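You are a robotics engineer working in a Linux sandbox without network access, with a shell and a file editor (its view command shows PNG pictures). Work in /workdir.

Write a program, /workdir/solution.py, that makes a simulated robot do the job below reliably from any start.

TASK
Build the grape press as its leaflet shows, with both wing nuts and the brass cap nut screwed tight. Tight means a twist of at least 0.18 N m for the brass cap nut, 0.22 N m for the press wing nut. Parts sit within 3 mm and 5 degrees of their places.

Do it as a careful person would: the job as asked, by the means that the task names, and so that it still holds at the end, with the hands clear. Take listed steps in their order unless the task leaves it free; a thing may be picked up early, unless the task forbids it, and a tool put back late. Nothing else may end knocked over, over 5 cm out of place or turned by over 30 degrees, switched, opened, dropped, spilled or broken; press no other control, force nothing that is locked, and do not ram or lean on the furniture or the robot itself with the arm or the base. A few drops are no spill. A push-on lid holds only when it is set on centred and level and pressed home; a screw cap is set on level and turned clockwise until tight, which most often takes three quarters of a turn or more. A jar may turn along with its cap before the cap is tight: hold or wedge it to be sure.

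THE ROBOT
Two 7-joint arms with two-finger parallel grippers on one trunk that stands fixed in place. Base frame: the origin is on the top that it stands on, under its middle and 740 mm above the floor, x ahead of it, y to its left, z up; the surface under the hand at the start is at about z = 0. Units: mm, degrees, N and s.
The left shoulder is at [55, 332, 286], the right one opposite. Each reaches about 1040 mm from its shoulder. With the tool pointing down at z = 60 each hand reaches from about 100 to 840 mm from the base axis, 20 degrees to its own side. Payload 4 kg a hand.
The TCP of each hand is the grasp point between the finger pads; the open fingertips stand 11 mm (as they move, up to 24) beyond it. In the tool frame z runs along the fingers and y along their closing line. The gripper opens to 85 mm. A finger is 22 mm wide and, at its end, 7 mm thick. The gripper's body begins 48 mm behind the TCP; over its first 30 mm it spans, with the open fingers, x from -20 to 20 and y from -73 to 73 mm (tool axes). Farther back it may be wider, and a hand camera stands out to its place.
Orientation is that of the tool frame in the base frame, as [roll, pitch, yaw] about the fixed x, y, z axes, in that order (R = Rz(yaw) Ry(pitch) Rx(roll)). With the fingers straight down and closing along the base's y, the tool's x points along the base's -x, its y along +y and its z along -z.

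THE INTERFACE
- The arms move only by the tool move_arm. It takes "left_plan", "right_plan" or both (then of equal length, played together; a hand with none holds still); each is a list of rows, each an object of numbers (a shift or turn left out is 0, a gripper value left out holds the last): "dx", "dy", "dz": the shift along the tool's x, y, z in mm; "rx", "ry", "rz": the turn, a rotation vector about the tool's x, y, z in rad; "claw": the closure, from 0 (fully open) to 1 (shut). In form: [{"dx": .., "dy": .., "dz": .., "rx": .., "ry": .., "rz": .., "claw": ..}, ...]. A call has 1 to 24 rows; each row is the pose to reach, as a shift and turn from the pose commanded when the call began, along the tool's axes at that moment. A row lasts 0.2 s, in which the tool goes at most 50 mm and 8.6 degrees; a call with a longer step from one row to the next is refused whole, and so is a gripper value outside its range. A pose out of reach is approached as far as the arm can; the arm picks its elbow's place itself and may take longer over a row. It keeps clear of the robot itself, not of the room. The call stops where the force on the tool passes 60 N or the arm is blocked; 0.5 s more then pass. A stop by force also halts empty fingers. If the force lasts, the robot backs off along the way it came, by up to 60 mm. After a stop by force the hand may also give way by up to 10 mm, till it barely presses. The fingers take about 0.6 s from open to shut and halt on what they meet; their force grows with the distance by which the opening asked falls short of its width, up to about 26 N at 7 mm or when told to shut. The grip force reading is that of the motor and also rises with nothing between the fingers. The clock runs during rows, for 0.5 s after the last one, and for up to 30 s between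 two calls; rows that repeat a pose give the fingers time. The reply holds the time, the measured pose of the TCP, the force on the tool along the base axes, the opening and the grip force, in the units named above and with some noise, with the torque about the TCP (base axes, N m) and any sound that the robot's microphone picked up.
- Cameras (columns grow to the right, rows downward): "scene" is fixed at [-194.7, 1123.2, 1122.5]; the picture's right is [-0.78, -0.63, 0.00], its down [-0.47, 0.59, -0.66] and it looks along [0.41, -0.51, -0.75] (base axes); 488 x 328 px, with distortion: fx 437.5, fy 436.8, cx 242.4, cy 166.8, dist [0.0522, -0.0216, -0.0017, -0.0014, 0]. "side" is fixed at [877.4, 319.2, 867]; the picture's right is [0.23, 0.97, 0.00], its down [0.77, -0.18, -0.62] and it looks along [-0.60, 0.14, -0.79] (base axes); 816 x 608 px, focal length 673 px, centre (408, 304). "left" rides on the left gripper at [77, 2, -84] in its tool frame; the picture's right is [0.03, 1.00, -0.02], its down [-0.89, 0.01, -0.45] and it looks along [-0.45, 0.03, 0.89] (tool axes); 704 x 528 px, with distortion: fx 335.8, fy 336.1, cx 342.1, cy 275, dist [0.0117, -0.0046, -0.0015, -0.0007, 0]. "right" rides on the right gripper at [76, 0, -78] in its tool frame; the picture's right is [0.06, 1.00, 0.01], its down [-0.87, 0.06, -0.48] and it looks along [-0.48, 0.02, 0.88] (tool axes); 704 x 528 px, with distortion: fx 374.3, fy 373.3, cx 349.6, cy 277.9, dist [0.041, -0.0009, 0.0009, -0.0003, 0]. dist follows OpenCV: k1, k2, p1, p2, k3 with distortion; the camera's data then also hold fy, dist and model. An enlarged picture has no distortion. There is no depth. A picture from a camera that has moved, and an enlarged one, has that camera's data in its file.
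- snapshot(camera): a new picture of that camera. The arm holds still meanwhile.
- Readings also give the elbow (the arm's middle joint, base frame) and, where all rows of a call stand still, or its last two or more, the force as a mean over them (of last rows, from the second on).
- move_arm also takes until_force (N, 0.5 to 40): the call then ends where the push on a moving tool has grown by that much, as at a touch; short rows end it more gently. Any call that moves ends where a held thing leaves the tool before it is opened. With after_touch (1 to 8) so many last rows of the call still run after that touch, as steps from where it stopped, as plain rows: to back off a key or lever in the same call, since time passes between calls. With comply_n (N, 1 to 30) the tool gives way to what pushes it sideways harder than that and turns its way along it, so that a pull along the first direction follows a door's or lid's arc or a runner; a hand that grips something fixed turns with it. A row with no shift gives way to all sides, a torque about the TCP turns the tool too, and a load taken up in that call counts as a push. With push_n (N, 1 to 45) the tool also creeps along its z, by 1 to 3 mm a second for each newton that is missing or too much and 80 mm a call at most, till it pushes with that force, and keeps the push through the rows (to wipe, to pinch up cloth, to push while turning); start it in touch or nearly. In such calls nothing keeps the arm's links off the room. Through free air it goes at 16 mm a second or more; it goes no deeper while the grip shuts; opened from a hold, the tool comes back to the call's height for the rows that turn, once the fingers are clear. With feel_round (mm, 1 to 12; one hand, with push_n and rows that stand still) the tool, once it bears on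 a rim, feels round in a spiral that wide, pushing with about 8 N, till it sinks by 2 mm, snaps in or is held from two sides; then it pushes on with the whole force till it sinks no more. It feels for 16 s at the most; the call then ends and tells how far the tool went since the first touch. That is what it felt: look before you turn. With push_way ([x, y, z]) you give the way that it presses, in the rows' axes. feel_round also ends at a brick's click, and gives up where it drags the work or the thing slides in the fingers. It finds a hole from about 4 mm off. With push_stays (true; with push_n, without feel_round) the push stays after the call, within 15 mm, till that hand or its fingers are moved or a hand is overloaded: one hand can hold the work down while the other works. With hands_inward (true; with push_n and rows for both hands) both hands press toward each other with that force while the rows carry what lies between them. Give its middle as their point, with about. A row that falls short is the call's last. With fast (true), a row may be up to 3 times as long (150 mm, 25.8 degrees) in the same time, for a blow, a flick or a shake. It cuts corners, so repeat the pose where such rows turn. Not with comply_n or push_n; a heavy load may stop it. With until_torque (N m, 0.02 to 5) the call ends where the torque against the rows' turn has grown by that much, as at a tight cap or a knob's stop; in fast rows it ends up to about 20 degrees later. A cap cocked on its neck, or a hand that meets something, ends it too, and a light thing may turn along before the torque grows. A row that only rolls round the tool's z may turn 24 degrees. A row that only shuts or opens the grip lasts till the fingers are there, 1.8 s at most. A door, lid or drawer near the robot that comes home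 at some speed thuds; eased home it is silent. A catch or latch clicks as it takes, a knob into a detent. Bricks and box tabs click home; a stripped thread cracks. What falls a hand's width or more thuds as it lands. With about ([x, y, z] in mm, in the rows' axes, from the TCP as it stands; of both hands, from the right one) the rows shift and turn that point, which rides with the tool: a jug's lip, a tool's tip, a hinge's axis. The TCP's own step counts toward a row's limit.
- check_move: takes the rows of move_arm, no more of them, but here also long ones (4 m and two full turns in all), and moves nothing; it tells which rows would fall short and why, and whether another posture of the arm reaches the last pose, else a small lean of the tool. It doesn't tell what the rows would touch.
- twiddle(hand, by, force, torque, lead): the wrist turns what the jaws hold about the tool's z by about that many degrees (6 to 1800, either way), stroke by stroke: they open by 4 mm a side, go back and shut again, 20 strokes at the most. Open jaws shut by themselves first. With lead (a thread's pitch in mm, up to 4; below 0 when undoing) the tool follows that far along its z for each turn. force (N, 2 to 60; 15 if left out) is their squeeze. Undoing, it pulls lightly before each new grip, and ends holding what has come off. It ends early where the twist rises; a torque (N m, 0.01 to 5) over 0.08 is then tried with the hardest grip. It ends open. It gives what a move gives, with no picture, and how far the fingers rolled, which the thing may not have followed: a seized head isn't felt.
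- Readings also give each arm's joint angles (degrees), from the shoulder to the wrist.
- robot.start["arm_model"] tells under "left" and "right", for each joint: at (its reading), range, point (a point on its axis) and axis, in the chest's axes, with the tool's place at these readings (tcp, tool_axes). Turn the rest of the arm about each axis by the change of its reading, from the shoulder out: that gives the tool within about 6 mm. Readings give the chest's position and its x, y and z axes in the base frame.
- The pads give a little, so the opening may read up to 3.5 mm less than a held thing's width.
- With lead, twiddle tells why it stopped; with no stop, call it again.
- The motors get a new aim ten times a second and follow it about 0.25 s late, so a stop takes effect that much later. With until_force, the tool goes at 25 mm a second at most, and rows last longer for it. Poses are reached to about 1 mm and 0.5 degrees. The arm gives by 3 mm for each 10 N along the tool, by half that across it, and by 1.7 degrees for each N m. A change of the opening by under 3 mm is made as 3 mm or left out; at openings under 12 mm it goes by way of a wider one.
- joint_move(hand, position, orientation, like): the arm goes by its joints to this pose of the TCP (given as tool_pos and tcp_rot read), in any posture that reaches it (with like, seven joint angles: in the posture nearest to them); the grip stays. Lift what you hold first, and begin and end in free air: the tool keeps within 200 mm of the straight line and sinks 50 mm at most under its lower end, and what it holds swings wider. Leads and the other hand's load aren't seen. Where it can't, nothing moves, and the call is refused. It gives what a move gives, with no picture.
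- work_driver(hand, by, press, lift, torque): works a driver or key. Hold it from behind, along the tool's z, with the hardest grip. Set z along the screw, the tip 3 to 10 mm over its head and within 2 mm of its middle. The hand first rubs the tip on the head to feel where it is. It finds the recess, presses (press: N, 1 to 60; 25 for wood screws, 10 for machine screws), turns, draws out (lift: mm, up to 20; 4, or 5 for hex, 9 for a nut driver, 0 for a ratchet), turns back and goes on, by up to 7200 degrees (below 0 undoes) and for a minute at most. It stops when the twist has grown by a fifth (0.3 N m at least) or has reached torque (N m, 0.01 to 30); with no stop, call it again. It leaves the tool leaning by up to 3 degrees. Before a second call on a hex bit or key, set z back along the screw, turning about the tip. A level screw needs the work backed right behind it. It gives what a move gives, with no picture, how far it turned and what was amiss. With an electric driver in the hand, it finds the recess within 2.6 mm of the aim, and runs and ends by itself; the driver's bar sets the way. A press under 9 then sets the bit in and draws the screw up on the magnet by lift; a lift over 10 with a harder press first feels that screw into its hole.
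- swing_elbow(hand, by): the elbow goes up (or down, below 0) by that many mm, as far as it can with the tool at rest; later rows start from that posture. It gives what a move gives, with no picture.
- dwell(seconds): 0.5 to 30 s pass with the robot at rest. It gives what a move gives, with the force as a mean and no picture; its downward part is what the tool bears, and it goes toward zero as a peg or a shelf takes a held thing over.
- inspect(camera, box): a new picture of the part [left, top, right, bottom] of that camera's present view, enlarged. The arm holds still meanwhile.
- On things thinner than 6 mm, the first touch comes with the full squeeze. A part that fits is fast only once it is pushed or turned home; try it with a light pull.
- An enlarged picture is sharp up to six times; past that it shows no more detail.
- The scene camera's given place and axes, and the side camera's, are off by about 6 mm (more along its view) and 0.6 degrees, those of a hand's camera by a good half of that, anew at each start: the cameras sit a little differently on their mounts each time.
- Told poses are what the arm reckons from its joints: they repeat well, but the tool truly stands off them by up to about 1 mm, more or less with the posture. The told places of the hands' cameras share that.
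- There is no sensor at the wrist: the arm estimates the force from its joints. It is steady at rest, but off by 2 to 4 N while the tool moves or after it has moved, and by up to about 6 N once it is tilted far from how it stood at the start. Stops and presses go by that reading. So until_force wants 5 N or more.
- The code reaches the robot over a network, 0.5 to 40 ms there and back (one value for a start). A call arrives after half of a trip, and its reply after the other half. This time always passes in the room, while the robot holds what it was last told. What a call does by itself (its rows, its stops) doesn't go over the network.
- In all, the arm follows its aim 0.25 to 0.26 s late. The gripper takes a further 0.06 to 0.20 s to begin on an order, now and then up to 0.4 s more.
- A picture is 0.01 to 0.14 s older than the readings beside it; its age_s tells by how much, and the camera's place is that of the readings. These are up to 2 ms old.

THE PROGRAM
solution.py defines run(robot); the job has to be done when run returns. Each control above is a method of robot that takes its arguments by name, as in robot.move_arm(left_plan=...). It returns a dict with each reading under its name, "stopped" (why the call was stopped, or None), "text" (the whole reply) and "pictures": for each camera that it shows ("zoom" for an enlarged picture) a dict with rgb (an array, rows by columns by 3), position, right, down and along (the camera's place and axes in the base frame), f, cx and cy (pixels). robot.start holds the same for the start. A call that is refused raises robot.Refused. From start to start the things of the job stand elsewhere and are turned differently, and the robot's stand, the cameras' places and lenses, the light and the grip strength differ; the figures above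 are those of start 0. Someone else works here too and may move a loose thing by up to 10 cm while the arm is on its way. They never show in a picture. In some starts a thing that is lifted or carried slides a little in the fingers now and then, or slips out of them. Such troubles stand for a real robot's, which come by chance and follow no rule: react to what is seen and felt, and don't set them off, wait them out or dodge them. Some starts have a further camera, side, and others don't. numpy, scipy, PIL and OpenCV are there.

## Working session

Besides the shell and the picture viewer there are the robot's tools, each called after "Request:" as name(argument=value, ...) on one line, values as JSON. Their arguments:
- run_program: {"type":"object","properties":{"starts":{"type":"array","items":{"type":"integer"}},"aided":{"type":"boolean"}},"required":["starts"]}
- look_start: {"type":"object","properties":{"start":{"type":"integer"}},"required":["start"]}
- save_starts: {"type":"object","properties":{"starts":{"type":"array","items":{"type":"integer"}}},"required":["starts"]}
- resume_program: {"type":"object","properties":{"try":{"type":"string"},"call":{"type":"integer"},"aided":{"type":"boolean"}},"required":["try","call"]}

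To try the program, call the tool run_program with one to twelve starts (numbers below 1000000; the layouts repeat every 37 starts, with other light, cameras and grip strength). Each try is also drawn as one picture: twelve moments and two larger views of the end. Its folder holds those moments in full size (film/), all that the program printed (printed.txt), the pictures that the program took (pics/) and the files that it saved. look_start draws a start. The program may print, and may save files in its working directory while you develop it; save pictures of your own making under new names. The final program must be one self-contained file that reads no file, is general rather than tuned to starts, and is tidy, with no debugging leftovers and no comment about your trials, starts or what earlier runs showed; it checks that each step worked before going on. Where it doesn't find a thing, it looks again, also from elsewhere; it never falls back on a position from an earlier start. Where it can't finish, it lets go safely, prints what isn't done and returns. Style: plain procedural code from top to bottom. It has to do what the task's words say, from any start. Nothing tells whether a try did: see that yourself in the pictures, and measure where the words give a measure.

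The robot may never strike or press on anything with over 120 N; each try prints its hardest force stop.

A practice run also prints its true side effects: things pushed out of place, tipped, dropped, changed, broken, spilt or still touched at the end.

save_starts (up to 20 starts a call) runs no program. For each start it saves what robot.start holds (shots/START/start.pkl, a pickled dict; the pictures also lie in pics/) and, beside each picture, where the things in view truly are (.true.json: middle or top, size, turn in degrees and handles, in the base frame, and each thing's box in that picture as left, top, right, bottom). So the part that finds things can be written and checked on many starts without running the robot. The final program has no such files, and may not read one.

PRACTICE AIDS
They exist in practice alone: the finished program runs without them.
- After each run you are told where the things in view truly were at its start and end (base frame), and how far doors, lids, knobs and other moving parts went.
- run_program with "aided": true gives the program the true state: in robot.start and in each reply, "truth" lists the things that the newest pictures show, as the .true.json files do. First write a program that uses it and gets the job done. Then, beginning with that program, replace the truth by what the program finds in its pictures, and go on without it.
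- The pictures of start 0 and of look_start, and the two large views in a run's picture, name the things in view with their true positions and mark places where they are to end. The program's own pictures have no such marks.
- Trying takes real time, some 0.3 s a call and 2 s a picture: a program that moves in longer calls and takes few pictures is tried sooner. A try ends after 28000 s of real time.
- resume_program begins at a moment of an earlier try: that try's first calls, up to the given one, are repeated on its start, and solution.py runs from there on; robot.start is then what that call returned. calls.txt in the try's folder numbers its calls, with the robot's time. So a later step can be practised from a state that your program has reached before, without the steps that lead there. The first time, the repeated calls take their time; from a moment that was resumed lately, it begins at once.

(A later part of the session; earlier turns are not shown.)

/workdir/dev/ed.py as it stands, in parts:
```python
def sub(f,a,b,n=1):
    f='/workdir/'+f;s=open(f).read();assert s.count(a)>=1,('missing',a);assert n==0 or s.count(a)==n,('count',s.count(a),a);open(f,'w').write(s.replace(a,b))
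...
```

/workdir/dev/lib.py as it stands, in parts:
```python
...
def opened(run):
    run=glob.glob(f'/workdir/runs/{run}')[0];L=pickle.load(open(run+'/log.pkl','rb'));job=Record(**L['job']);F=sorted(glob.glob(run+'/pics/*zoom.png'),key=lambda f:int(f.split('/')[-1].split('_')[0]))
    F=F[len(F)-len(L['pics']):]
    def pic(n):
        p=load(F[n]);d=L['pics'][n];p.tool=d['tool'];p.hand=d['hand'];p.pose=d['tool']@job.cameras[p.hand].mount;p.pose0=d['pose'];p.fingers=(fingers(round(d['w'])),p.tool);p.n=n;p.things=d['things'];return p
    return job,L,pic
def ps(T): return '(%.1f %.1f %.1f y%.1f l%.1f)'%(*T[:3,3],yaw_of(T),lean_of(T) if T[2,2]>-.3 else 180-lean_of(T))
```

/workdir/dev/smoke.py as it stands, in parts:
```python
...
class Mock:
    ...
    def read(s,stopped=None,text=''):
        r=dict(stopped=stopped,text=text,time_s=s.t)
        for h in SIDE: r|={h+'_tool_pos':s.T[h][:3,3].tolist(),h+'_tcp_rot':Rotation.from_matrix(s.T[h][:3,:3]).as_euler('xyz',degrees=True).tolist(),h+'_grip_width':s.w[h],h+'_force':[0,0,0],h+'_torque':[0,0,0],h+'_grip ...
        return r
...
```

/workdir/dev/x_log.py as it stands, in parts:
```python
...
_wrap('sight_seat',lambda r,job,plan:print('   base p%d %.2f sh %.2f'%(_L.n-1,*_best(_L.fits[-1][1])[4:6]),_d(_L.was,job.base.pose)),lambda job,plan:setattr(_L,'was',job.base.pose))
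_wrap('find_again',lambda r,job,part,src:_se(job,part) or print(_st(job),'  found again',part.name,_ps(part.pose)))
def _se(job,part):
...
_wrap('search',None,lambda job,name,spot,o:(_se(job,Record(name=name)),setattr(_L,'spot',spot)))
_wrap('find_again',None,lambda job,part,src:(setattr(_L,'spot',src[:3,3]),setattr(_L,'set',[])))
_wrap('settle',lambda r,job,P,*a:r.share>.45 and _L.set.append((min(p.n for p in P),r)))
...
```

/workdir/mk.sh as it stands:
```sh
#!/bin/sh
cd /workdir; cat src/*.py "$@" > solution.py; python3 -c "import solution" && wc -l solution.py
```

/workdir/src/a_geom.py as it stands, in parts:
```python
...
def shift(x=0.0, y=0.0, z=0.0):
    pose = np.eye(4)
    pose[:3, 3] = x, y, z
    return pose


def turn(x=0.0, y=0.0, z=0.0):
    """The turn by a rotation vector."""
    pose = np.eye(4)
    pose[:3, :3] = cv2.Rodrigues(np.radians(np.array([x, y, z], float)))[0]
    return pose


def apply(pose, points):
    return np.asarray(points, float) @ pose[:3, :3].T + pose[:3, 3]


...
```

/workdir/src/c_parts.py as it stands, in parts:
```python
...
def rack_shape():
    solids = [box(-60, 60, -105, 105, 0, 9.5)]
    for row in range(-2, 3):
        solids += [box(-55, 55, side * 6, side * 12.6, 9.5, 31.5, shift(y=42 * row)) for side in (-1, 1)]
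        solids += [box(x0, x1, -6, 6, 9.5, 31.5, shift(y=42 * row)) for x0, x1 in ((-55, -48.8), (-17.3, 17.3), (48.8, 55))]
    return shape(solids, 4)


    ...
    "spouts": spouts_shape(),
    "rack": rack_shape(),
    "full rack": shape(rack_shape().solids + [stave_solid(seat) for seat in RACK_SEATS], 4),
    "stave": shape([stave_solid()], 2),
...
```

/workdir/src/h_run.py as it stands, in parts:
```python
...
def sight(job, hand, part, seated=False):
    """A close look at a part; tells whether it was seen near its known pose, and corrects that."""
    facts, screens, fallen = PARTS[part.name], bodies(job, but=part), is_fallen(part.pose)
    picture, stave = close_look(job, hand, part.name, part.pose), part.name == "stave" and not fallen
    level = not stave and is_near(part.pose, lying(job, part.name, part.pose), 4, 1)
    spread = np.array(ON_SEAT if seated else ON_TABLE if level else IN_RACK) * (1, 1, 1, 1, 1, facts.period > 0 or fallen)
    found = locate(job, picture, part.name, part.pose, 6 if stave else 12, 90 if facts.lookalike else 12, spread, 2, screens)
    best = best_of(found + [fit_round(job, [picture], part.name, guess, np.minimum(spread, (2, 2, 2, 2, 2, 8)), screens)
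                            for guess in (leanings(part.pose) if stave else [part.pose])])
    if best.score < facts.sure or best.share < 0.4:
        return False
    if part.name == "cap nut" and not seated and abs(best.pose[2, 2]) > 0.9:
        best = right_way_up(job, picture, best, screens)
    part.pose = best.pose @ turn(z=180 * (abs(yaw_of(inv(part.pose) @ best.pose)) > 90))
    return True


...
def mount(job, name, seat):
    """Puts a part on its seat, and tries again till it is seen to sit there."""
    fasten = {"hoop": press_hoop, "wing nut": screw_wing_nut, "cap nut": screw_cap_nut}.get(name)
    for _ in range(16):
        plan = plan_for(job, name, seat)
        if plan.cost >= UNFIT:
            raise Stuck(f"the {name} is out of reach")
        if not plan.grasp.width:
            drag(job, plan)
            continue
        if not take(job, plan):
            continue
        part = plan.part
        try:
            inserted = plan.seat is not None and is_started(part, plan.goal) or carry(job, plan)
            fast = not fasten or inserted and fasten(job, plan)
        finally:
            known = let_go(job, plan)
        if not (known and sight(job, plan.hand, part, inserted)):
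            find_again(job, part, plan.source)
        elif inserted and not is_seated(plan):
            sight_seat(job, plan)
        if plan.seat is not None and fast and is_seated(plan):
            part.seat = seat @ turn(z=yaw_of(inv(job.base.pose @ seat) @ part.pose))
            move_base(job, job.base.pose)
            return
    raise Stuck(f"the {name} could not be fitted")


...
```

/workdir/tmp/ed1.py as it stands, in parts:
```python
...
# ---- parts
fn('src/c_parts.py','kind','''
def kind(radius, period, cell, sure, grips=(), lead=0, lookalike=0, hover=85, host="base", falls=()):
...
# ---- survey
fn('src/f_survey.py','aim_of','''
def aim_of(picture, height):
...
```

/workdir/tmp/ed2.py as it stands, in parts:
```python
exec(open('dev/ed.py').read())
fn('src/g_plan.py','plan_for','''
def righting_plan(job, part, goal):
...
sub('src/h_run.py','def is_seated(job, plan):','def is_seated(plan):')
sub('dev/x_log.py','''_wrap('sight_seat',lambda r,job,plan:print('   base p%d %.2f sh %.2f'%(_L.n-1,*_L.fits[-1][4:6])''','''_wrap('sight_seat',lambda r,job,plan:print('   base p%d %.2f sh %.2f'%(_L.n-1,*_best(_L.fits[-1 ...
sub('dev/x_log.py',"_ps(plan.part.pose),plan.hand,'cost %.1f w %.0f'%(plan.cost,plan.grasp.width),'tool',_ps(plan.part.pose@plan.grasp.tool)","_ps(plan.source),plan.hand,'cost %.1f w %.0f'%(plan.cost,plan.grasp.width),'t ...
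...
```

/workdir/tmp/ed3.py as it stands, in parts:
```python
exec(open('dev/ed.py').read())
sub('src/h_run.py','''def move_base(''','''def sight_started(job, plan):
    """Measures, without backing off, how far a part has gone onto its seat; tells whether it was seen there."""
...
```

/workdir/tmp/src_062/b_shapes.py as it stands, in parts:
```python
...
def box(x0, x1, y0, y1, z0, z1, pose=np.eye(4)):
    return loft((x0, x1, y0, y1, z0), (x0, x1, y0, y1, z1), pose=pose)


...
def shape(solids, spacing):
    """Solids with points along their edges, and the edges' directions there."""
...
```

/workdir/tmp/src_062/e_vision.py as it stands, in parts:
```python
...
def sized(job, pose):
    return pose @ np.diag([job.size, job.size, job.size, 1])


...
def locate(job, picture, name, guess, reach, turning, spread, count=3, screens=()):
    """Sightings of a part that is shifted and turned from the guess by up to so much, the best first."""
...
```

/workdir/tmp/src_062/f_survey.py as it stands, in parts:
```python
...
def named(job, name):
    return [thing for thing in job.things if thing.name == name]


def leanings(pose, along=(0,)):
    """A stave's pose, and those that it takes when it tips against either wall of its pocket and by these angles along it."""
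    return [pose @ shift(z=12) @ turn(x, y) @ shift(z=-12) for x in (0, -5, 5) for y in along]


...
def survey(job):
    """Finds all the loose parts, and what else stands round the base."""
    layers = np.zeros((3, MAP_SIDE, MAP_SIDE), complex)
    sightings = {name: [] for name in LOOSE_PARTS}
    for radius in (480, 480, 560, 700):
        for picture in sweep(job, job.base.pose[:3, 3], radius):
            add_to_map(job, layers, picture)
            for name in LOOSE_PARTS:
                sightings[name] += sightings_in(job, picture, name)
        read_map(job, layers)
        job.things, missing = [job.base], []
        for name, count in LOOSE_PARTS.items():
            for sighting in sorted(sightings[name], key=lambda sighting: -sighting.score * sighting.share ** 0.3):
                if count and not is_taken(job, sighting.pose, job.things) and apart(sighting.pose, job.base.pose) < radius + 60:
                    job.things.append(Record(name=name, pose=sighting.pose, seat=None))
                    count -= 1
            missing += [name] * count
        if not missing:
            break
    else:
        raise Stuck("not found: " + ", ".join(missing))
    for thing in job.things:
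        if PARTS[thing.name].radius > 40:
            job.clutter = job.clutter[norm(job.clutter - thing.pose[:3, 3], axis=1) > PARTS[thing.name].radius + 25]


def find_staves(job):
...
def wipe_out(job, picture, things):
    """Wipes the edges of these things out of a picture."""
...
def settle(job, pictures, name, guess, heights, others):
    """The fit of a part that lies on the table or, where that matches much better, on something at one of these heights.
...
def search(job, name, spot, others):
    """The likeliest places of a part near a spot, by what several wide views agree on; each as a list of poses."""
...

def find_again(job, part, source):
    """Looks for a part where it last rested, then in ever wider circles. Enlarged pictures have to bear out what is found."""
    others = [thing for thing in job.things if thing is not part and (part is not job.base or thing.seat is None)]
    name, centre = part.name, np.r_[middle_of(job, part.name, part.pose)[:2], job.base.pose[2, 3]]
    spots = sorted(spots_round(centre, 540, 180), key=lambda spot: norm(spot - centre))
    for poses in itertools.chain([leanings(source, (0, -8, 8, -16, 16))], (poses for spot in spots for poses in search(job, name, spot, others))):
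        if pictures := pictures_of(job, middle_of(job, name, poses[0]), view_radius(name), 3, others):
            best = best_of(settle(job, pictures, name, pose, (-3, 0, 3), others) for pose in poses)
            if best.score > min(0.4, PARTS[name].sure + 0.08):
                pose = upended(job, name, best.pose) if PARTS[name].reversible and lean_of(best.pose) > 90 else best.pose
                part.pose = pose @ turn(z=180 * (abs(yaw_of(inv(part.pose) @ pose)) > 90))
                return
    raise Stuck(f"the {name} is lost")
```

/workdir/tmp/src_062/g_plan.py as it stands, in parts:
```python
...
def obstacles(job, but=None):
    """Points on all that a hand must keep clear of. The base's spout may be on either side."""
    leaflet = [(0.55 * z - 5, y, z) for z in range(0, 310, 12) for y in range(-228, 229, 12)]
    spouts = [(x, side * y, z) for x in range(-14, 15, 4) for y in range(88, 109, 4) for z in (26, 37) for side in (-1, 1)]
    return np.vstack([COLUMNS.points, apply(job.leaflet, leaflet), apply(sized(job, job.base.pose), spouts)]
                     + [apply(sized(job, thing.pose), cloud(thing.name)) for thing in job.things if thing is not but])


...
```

View /workdir/tmp/m.png

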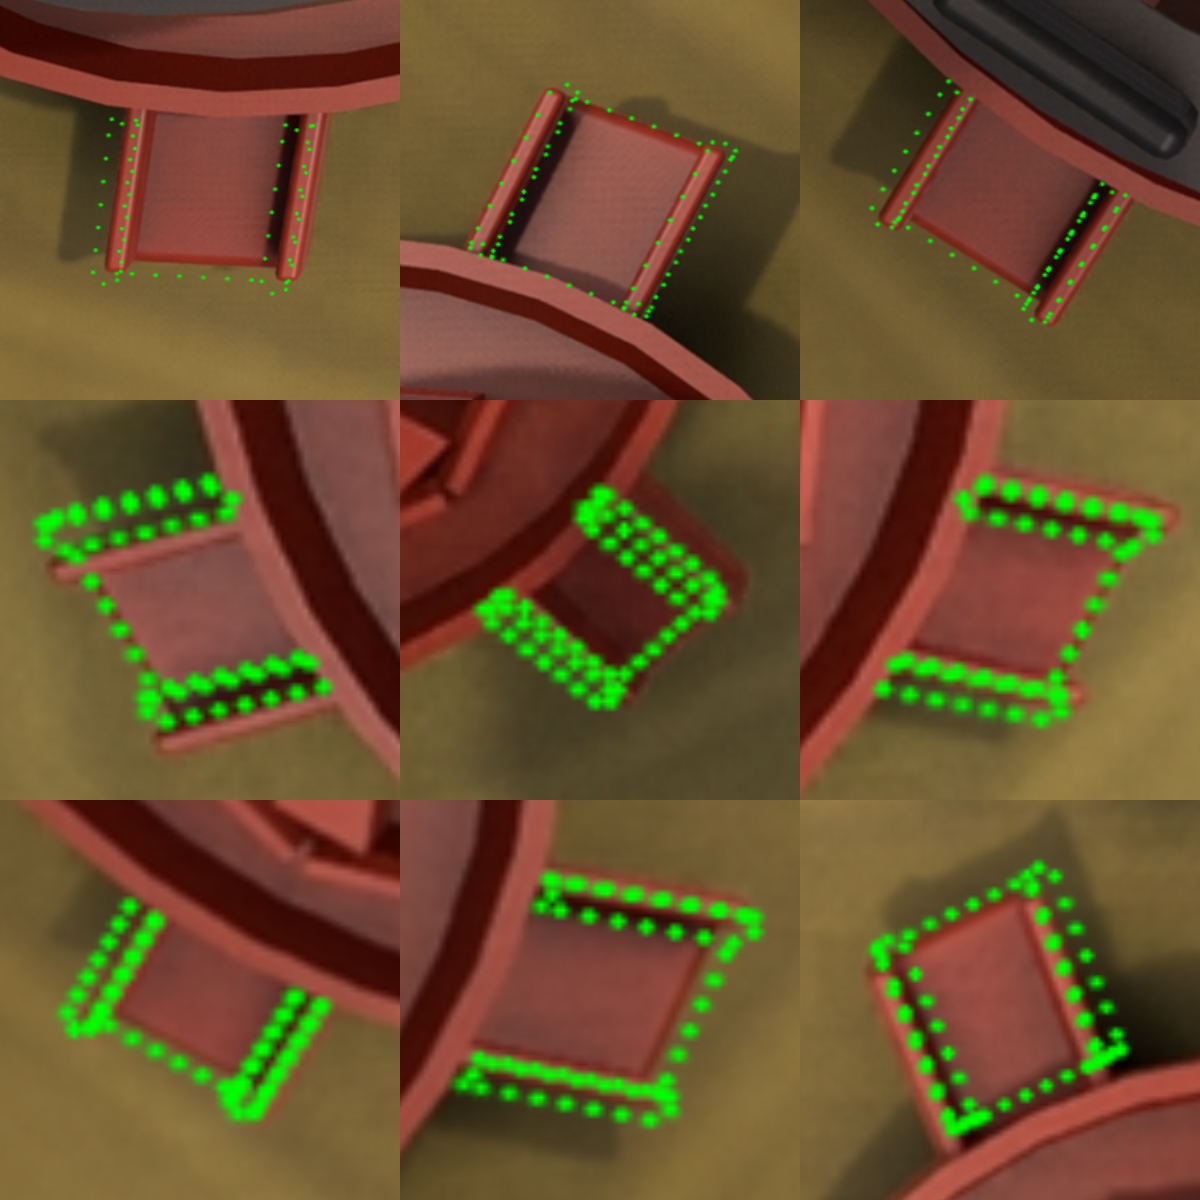

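```bash
cd /workdir && cp tmp/src_062/c_parts.py src/c_parts.py && cat > tmp/e.py <<'EOF'
exec(open('dev/ed.py').read())
sub('src/c_parts.py','    "rack": rack_shape(),\n','    "spout": shape([box(-14, 14, 86, 110, 24, 39)], 4),\n    "rack": rack_shape(),\n')
sub('src/g_plan.py',''' The base's spout may be on either side."""''','"""')
sub('src/g_plan.py','''    spouts = [(x, side * y, z) for x in range(-14, 15, 4) for y in range(88, 109, 4) for z in (26, 37) for side in (-1, 1)]\n''','')
sub('src/g_plan.py',', apply(sized(job, job.base.pose), spouts)]',']')
sub('src/f_survey.py','''PARTS[thing.name].radius + 25]
''','''PARTS[thing.name].radius + 25]
    job.things += [Record(name="spout", pose=job.base.pose @ seat, seat=seat) for seat in (turn(), turn(z=180))]
''')
sub('src/f_survey.py','and what else stands round the base."""','and what else stands round the base. Its spout is reckoned with on both sides."""')
sub('src/f_survey.py','''def find_again(job, part, source):
    """Looks for a part where it last rested, then''','''def find_again(job, part, *places):
    """Looks for a part at these places, then''')
sub('src/f_survey.py','''    for poses in itertools.chain([leanings(source, (0, -8, 8, -16, 16))], (poses for spot in spots for poses in search(job, name, spot, others))):
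''','''    searched = (poses for spot in spots for poses in search(job, name, spot, others))
    for poses in itertools.chain([leanings(place, (0, -8, 8, -16, 16)) for place in places], searched):
''')
sub('src/h_run.py','''            find_again(job, part, plan.source)
''','''            find_again(job, part, *[shift(z=2) @ plan.goal] * inserted, plan.source)
''')
sub('src/h_run.py','''    found = locate(job, picture, part.name, part.pose, 6 if stave else 12, 90 if facts.lookalike else 12, spread, 2, screens)
''','''    turning = 90 if facts.lookalike and level else 12
    found = locate(job, picture, part.name, part.pose, 6 if stave else 12, turning, spread, 2, screens)
''')
sub('dev/x_log.py',"lambda r,job,part,src:_se","lambda r,job,part,*src:_se")
sub('dev/x_log.py',"lambda job,part,src:(setattr","lambda job,part,src,*a:(setattr")
EOF
python3 tmp/e.py; cat > tmp/t.py <<'EOF'
exec(open('dev/lib.py').read())
for run,ns,pose in (('054_start131',(206,207,208),None),('054_start127',(197,198,199),None)):
    job,L,pic=opened(run)
    part=named(job,'cap nut')[0]
    for extra in (0,1):
        if extra: job.things += [Record(name="spout", pose=job.base.pose @ seat, seat=seat) for seat in (turn(), turn(z=180))]
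        others=[t for t in job.things if t is not part]
        P=[pic(n) for n in ns]
        for p in P: wipe_out(job,p,others)
        r=settle(job,P,'cap nut',part.pose,(-3,0,3,10,20,30),others);print(ps(part.pose),ps(r.pose),r.score,r.share)
    P=[pic(n) for n in range(len(L['pics']))[-14:]]
EOF
python3 tmp/t.py; sed -n '/^#18 /,$p' runs/054_start131/printed.txt | cut -c1-220 | head -20
```

```text
(267.4 118.5 4.5 y4.8 l90.0) (267.4 118.5 4.5 y4.9 l90.0) 0.4752185084181629 0.6626203542095802
(267.4 118.5 4.5 y4.8 l90.0) (267.4 118.5 4.1 y4.8 l90.0) 0.0 0.0
(295.2 17.8 7.8 y-178.7 l90.0) (295.2 17.9 7.9 y-178.5 l90.0) 0.4343196044605494 0.7019097368494959
(295.2 17.8 7.8 y-178.7 l90.0) (298.5 18.2 30.5 y179.0 l91.7) 0.4125126866506497 0.5848449955105929
#18 call 775 cap nut
[t1420 w1900 p193] TAKE cap nut (71.9 -108.4 -8.8 y0.0 l0.0) left cost 1.0 w 24 tilt 0 (71.9 -108.4 17.3 y170.0 l0.0) -> (357.4 116.5 212.6 y54.8 l0.0)
   guide p193 0.43 sh 1.00 [-1.5 -0.4  1. ] [-0.   0.1 -0. ]
   sight p193 True 0.81 sh 1.00 [-0.8 -1.  -0.4] [ 0. -0.  0.]
   guide p194 0.77 sh 1.00 [-0.2 -0.3 -0.7] [0. 0. 2.]
   took t1434.5 True w 0.1 31.0 [0.0, -0.2, -3.1]
   base p195 0.53 sh 0.54 [-1.4  0.   0.2] [-0.  -0.  -0.1]
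   held p197 0.67 sh 0.95 [ 0.3 -0.3 -0.5] [-0.  -0.3 -0. ] w 0.1
   !send c796 t1454.0 left 6 until_force row 6: touch (357.0 117.3 217.9 y54.6 l0.4) 
   short 3.7 [-0.5 -0.4]
   tight False None
   sight p198 False 0.27 sh 1.00 [-0.2 -0.1 -0.1] [ 1.8 -0.1 -0.1]
   straighten left (353.5 117.2 358.4 y-157.7 l0.2) [-15  16 -67  88  15  85 106] [ 25   7 -13  89   2  84 120] None 3.2s
[t1723 w2480 p202]   NOTE search [  71. -110.] p199 0.02/1.0 [  68 -110   -3] L0
[t1802 w2565 p209]   NOTE search [357. 118.] p202 0.49/0.5 [270 110  13] L100 p206 0.48/0.7 [268 113   5] L90
[t1802 w2565 p209]   found again cap nut (267.4 118.5 4.5 y4.8 l90.0)
Not done, as the cap nut is out of reach. Still to be fitted: cap nut
[t1812 w2573 p209] END
                                                                                                                                                                                                                            
```

```bash
cd /workdir && cat > tmp/e.py <<'EOF'
exec(open('dev/ed.py').read())
sub('src/h_run.py','''            find_again(job, part, *[shift(z=2) @ plan.goal] * inserted, plan.source)
''','''            places = [shift(z=2) @ plan.goal, plan.source] if inserted else [plan.source]
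            find_again(job, part, *places)
''')
EOF
python3 tmp/e.py; cat dev/smoke.sh; cat dev/smoke.py | head -70
```

```text
#!/bin/sh
cd /workdir; python3 dev/smoke.py "$@" 2>&1 | grep -v -e '^   sight' -e '^   held' -e '^   guide' -e '^   pressed' -e '^   base' -e '^   took.*True' -e '^   short' -e '^#' -e 'cost [0-4]\.' -e torque -e 'tight True' | cut -c1-200
"""python3 dev/smoke.py RUN [first step]: plays the steps on a kinematic mock (vision echoes its guess)"""
import sys,pickle,glob,os
src=open('/workdir/solution.py').read();a=src.index('# ======== dev logging')
exec(compile(src[:a],'solution.py','exec'))
def fit(job,picture,name,guess,spread,*a,**k):
    s=.6
    if name=='wing nut' and tuple(spread[:5])==(2,2,2,1,1): s+=.1*(abs(wrap(yaw_of(inv(picture[0].tool@DOWN)@guess)-32,180))<3)
    return Record(pose=guess,score=s,share=1.)
def scan(*a): return []
def take_picture(job,hand,frame):
    T=tool_pose(job,hand);return Record(frame=frame,edges=np.zeros((2,2,3)),tool=T,pose=T@job.cameras[hand].mount,focal=900,centre=np.array([350,260]),image=np.zeros((528,704,3)),fingers=(fingers(85),T))
exec(compile('\n'*src[:a].count('\n')+src[a:],'solution.py','exec'))
class Mock:
    class Refused(Exception): pass
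    def __init__(s):
        s.T={h:from_polar(h,(72*SIDE[h],350,400,0,0,0)) for h in SIDE};s.w={h:85. for h in SIDE};s.t=0;s.width=0;s.start=s.read()
    def read(s,stopped=None,text=''):
        r=dict(stopped=stopped,text=text,time_s=s.t)
        for h in SIDE: r|={h+'_tool_pos':s.T[h][:3,3].tolist(),h+'_tcp_rot':Rotation.from_matrix(s.T[h][:3,:3]).as_euler('xyz',degrees=True).tolist(),h+'_grip_width':s.w[h],h+'_force':[0,0,0],h+'_torque':[0,0,0],h+'_gripper_force':0,h+'_joint angles':[0,0,0,0,0,0,posture(h,s.T[h])[3]*SIDE[h]]}
        return r
    def move_arm(s,**k):
        h='left' if 'left_plan' in k else 'right';T=s.T[h];A=shift(*k.get('about',(0,0,0)));assert 0<len(k[h+'_plan'])<25
        for r in k[h+'_plan']:
            N=nudged(T@A,[r.get(c,0)*(1 if c[0]=='d' else 57.2958) for c in('dx','dy','dz','rx','ry','rz')])@inv(A)
            assert is_near(s.T[h],N,*((150,25.8) if k.get('fast') else (50,8.6))),'long row'
            e,f,w,ro=posture(h,N)
            if e>146 or e<2 or w>118 or clearance(N,round(s.w[h]),COLUMNS.points)<-3: s.bad=(h,np.round([e,f,w,ro]),_ps(N))
            s.T[h]=N;s.t+=.2
            if 'claw' in r: s.w[h]=max(85*(1-r['claw']),s.width)
        if getattr(s,'bad',0): print('   LIMIT',*s.bad);s.bad=0
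        return s.read('stopped in row 3: the torque' if 'until_torque' in k else None)
    def twiddle(s,**k): return s.read('rose to the torque asked for')
    def dwell(s,**k): return s.read()
for run_ in sys.argv[1].split(','):
    L=pickle.load(open(glob.glob('/workdir/runs/'+run_)[0]+'/log.pkl','rb'));k=int(sys.argv[2]) if len(sys.argv)>2 else 0
    job=Record(**pickle.loads(L['snaps'][k][1]));job.robot=M=Mock();job.reading=M.start;_L.job=job;job.failed=[];print('==',run_)
    if '_take' not in globals():
        _take=take
        def take(job,plan): M.width=plan.grasp.width;return _take(job,plan)
    try:
        for name,seat in steps(job)[k:]: mount(job,name,seat)
    except Stuck as e: print('STUCK',e)
```

```bash
cd /workdir && sed -i 's/^def scan(\*a): return \[\]/def scan(*a): return []\ndef right_way_up(j,p,s,x): return s/' dev/smoke.py && sed -i "s/job.failed=\[\];print('==',run_)/job.failed=[];print('==',run_)\n    if not named(job,'spout'): job.things += [Record(name='spout', pose=job.base.pose @ seat, seat=seat) for seat in (turn(), turn(z=180))]/" dev/smoke.py && ./mk.sh dev/x_log.py && time dev/smoke.sh 054_start129 | tail -20
```

```text
1813 solution.py
== 054_start129
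[t316 w10 p91] TAKE wing nut (72.4 -230.6 -2.0 y23.7 l0.0) left cost 18.2 w 47 tilt 20 (71.2 -228.1 24.6 y113.7 l20.0) -> (407.1 -170.6 24.6 y-0.0 l20.0)
[t370 w12 p102] TAKE wing nut (126.1 -396.6 -2.0 y38.7 l0.0) right cost 24.2 w 47 tilt 32 (129.0 -400.2 24.8 y-51.3 l32.0) -> (404.3 -175.2 24.8 y-90.0 l32.0)
[t452 w16 p119] TAKE cap nut (143.7 -287.7 -2.0 y-0.0 l0.0) left cost 14.4 w 25 tilt 20 (145.1 -287.0 25.9 y30.0 l20.0) -> (405.5 55.4 26.0 y40.0 l20.0)
real	0m17.464s
user	0m17.338s
sys	0m0.096s
```

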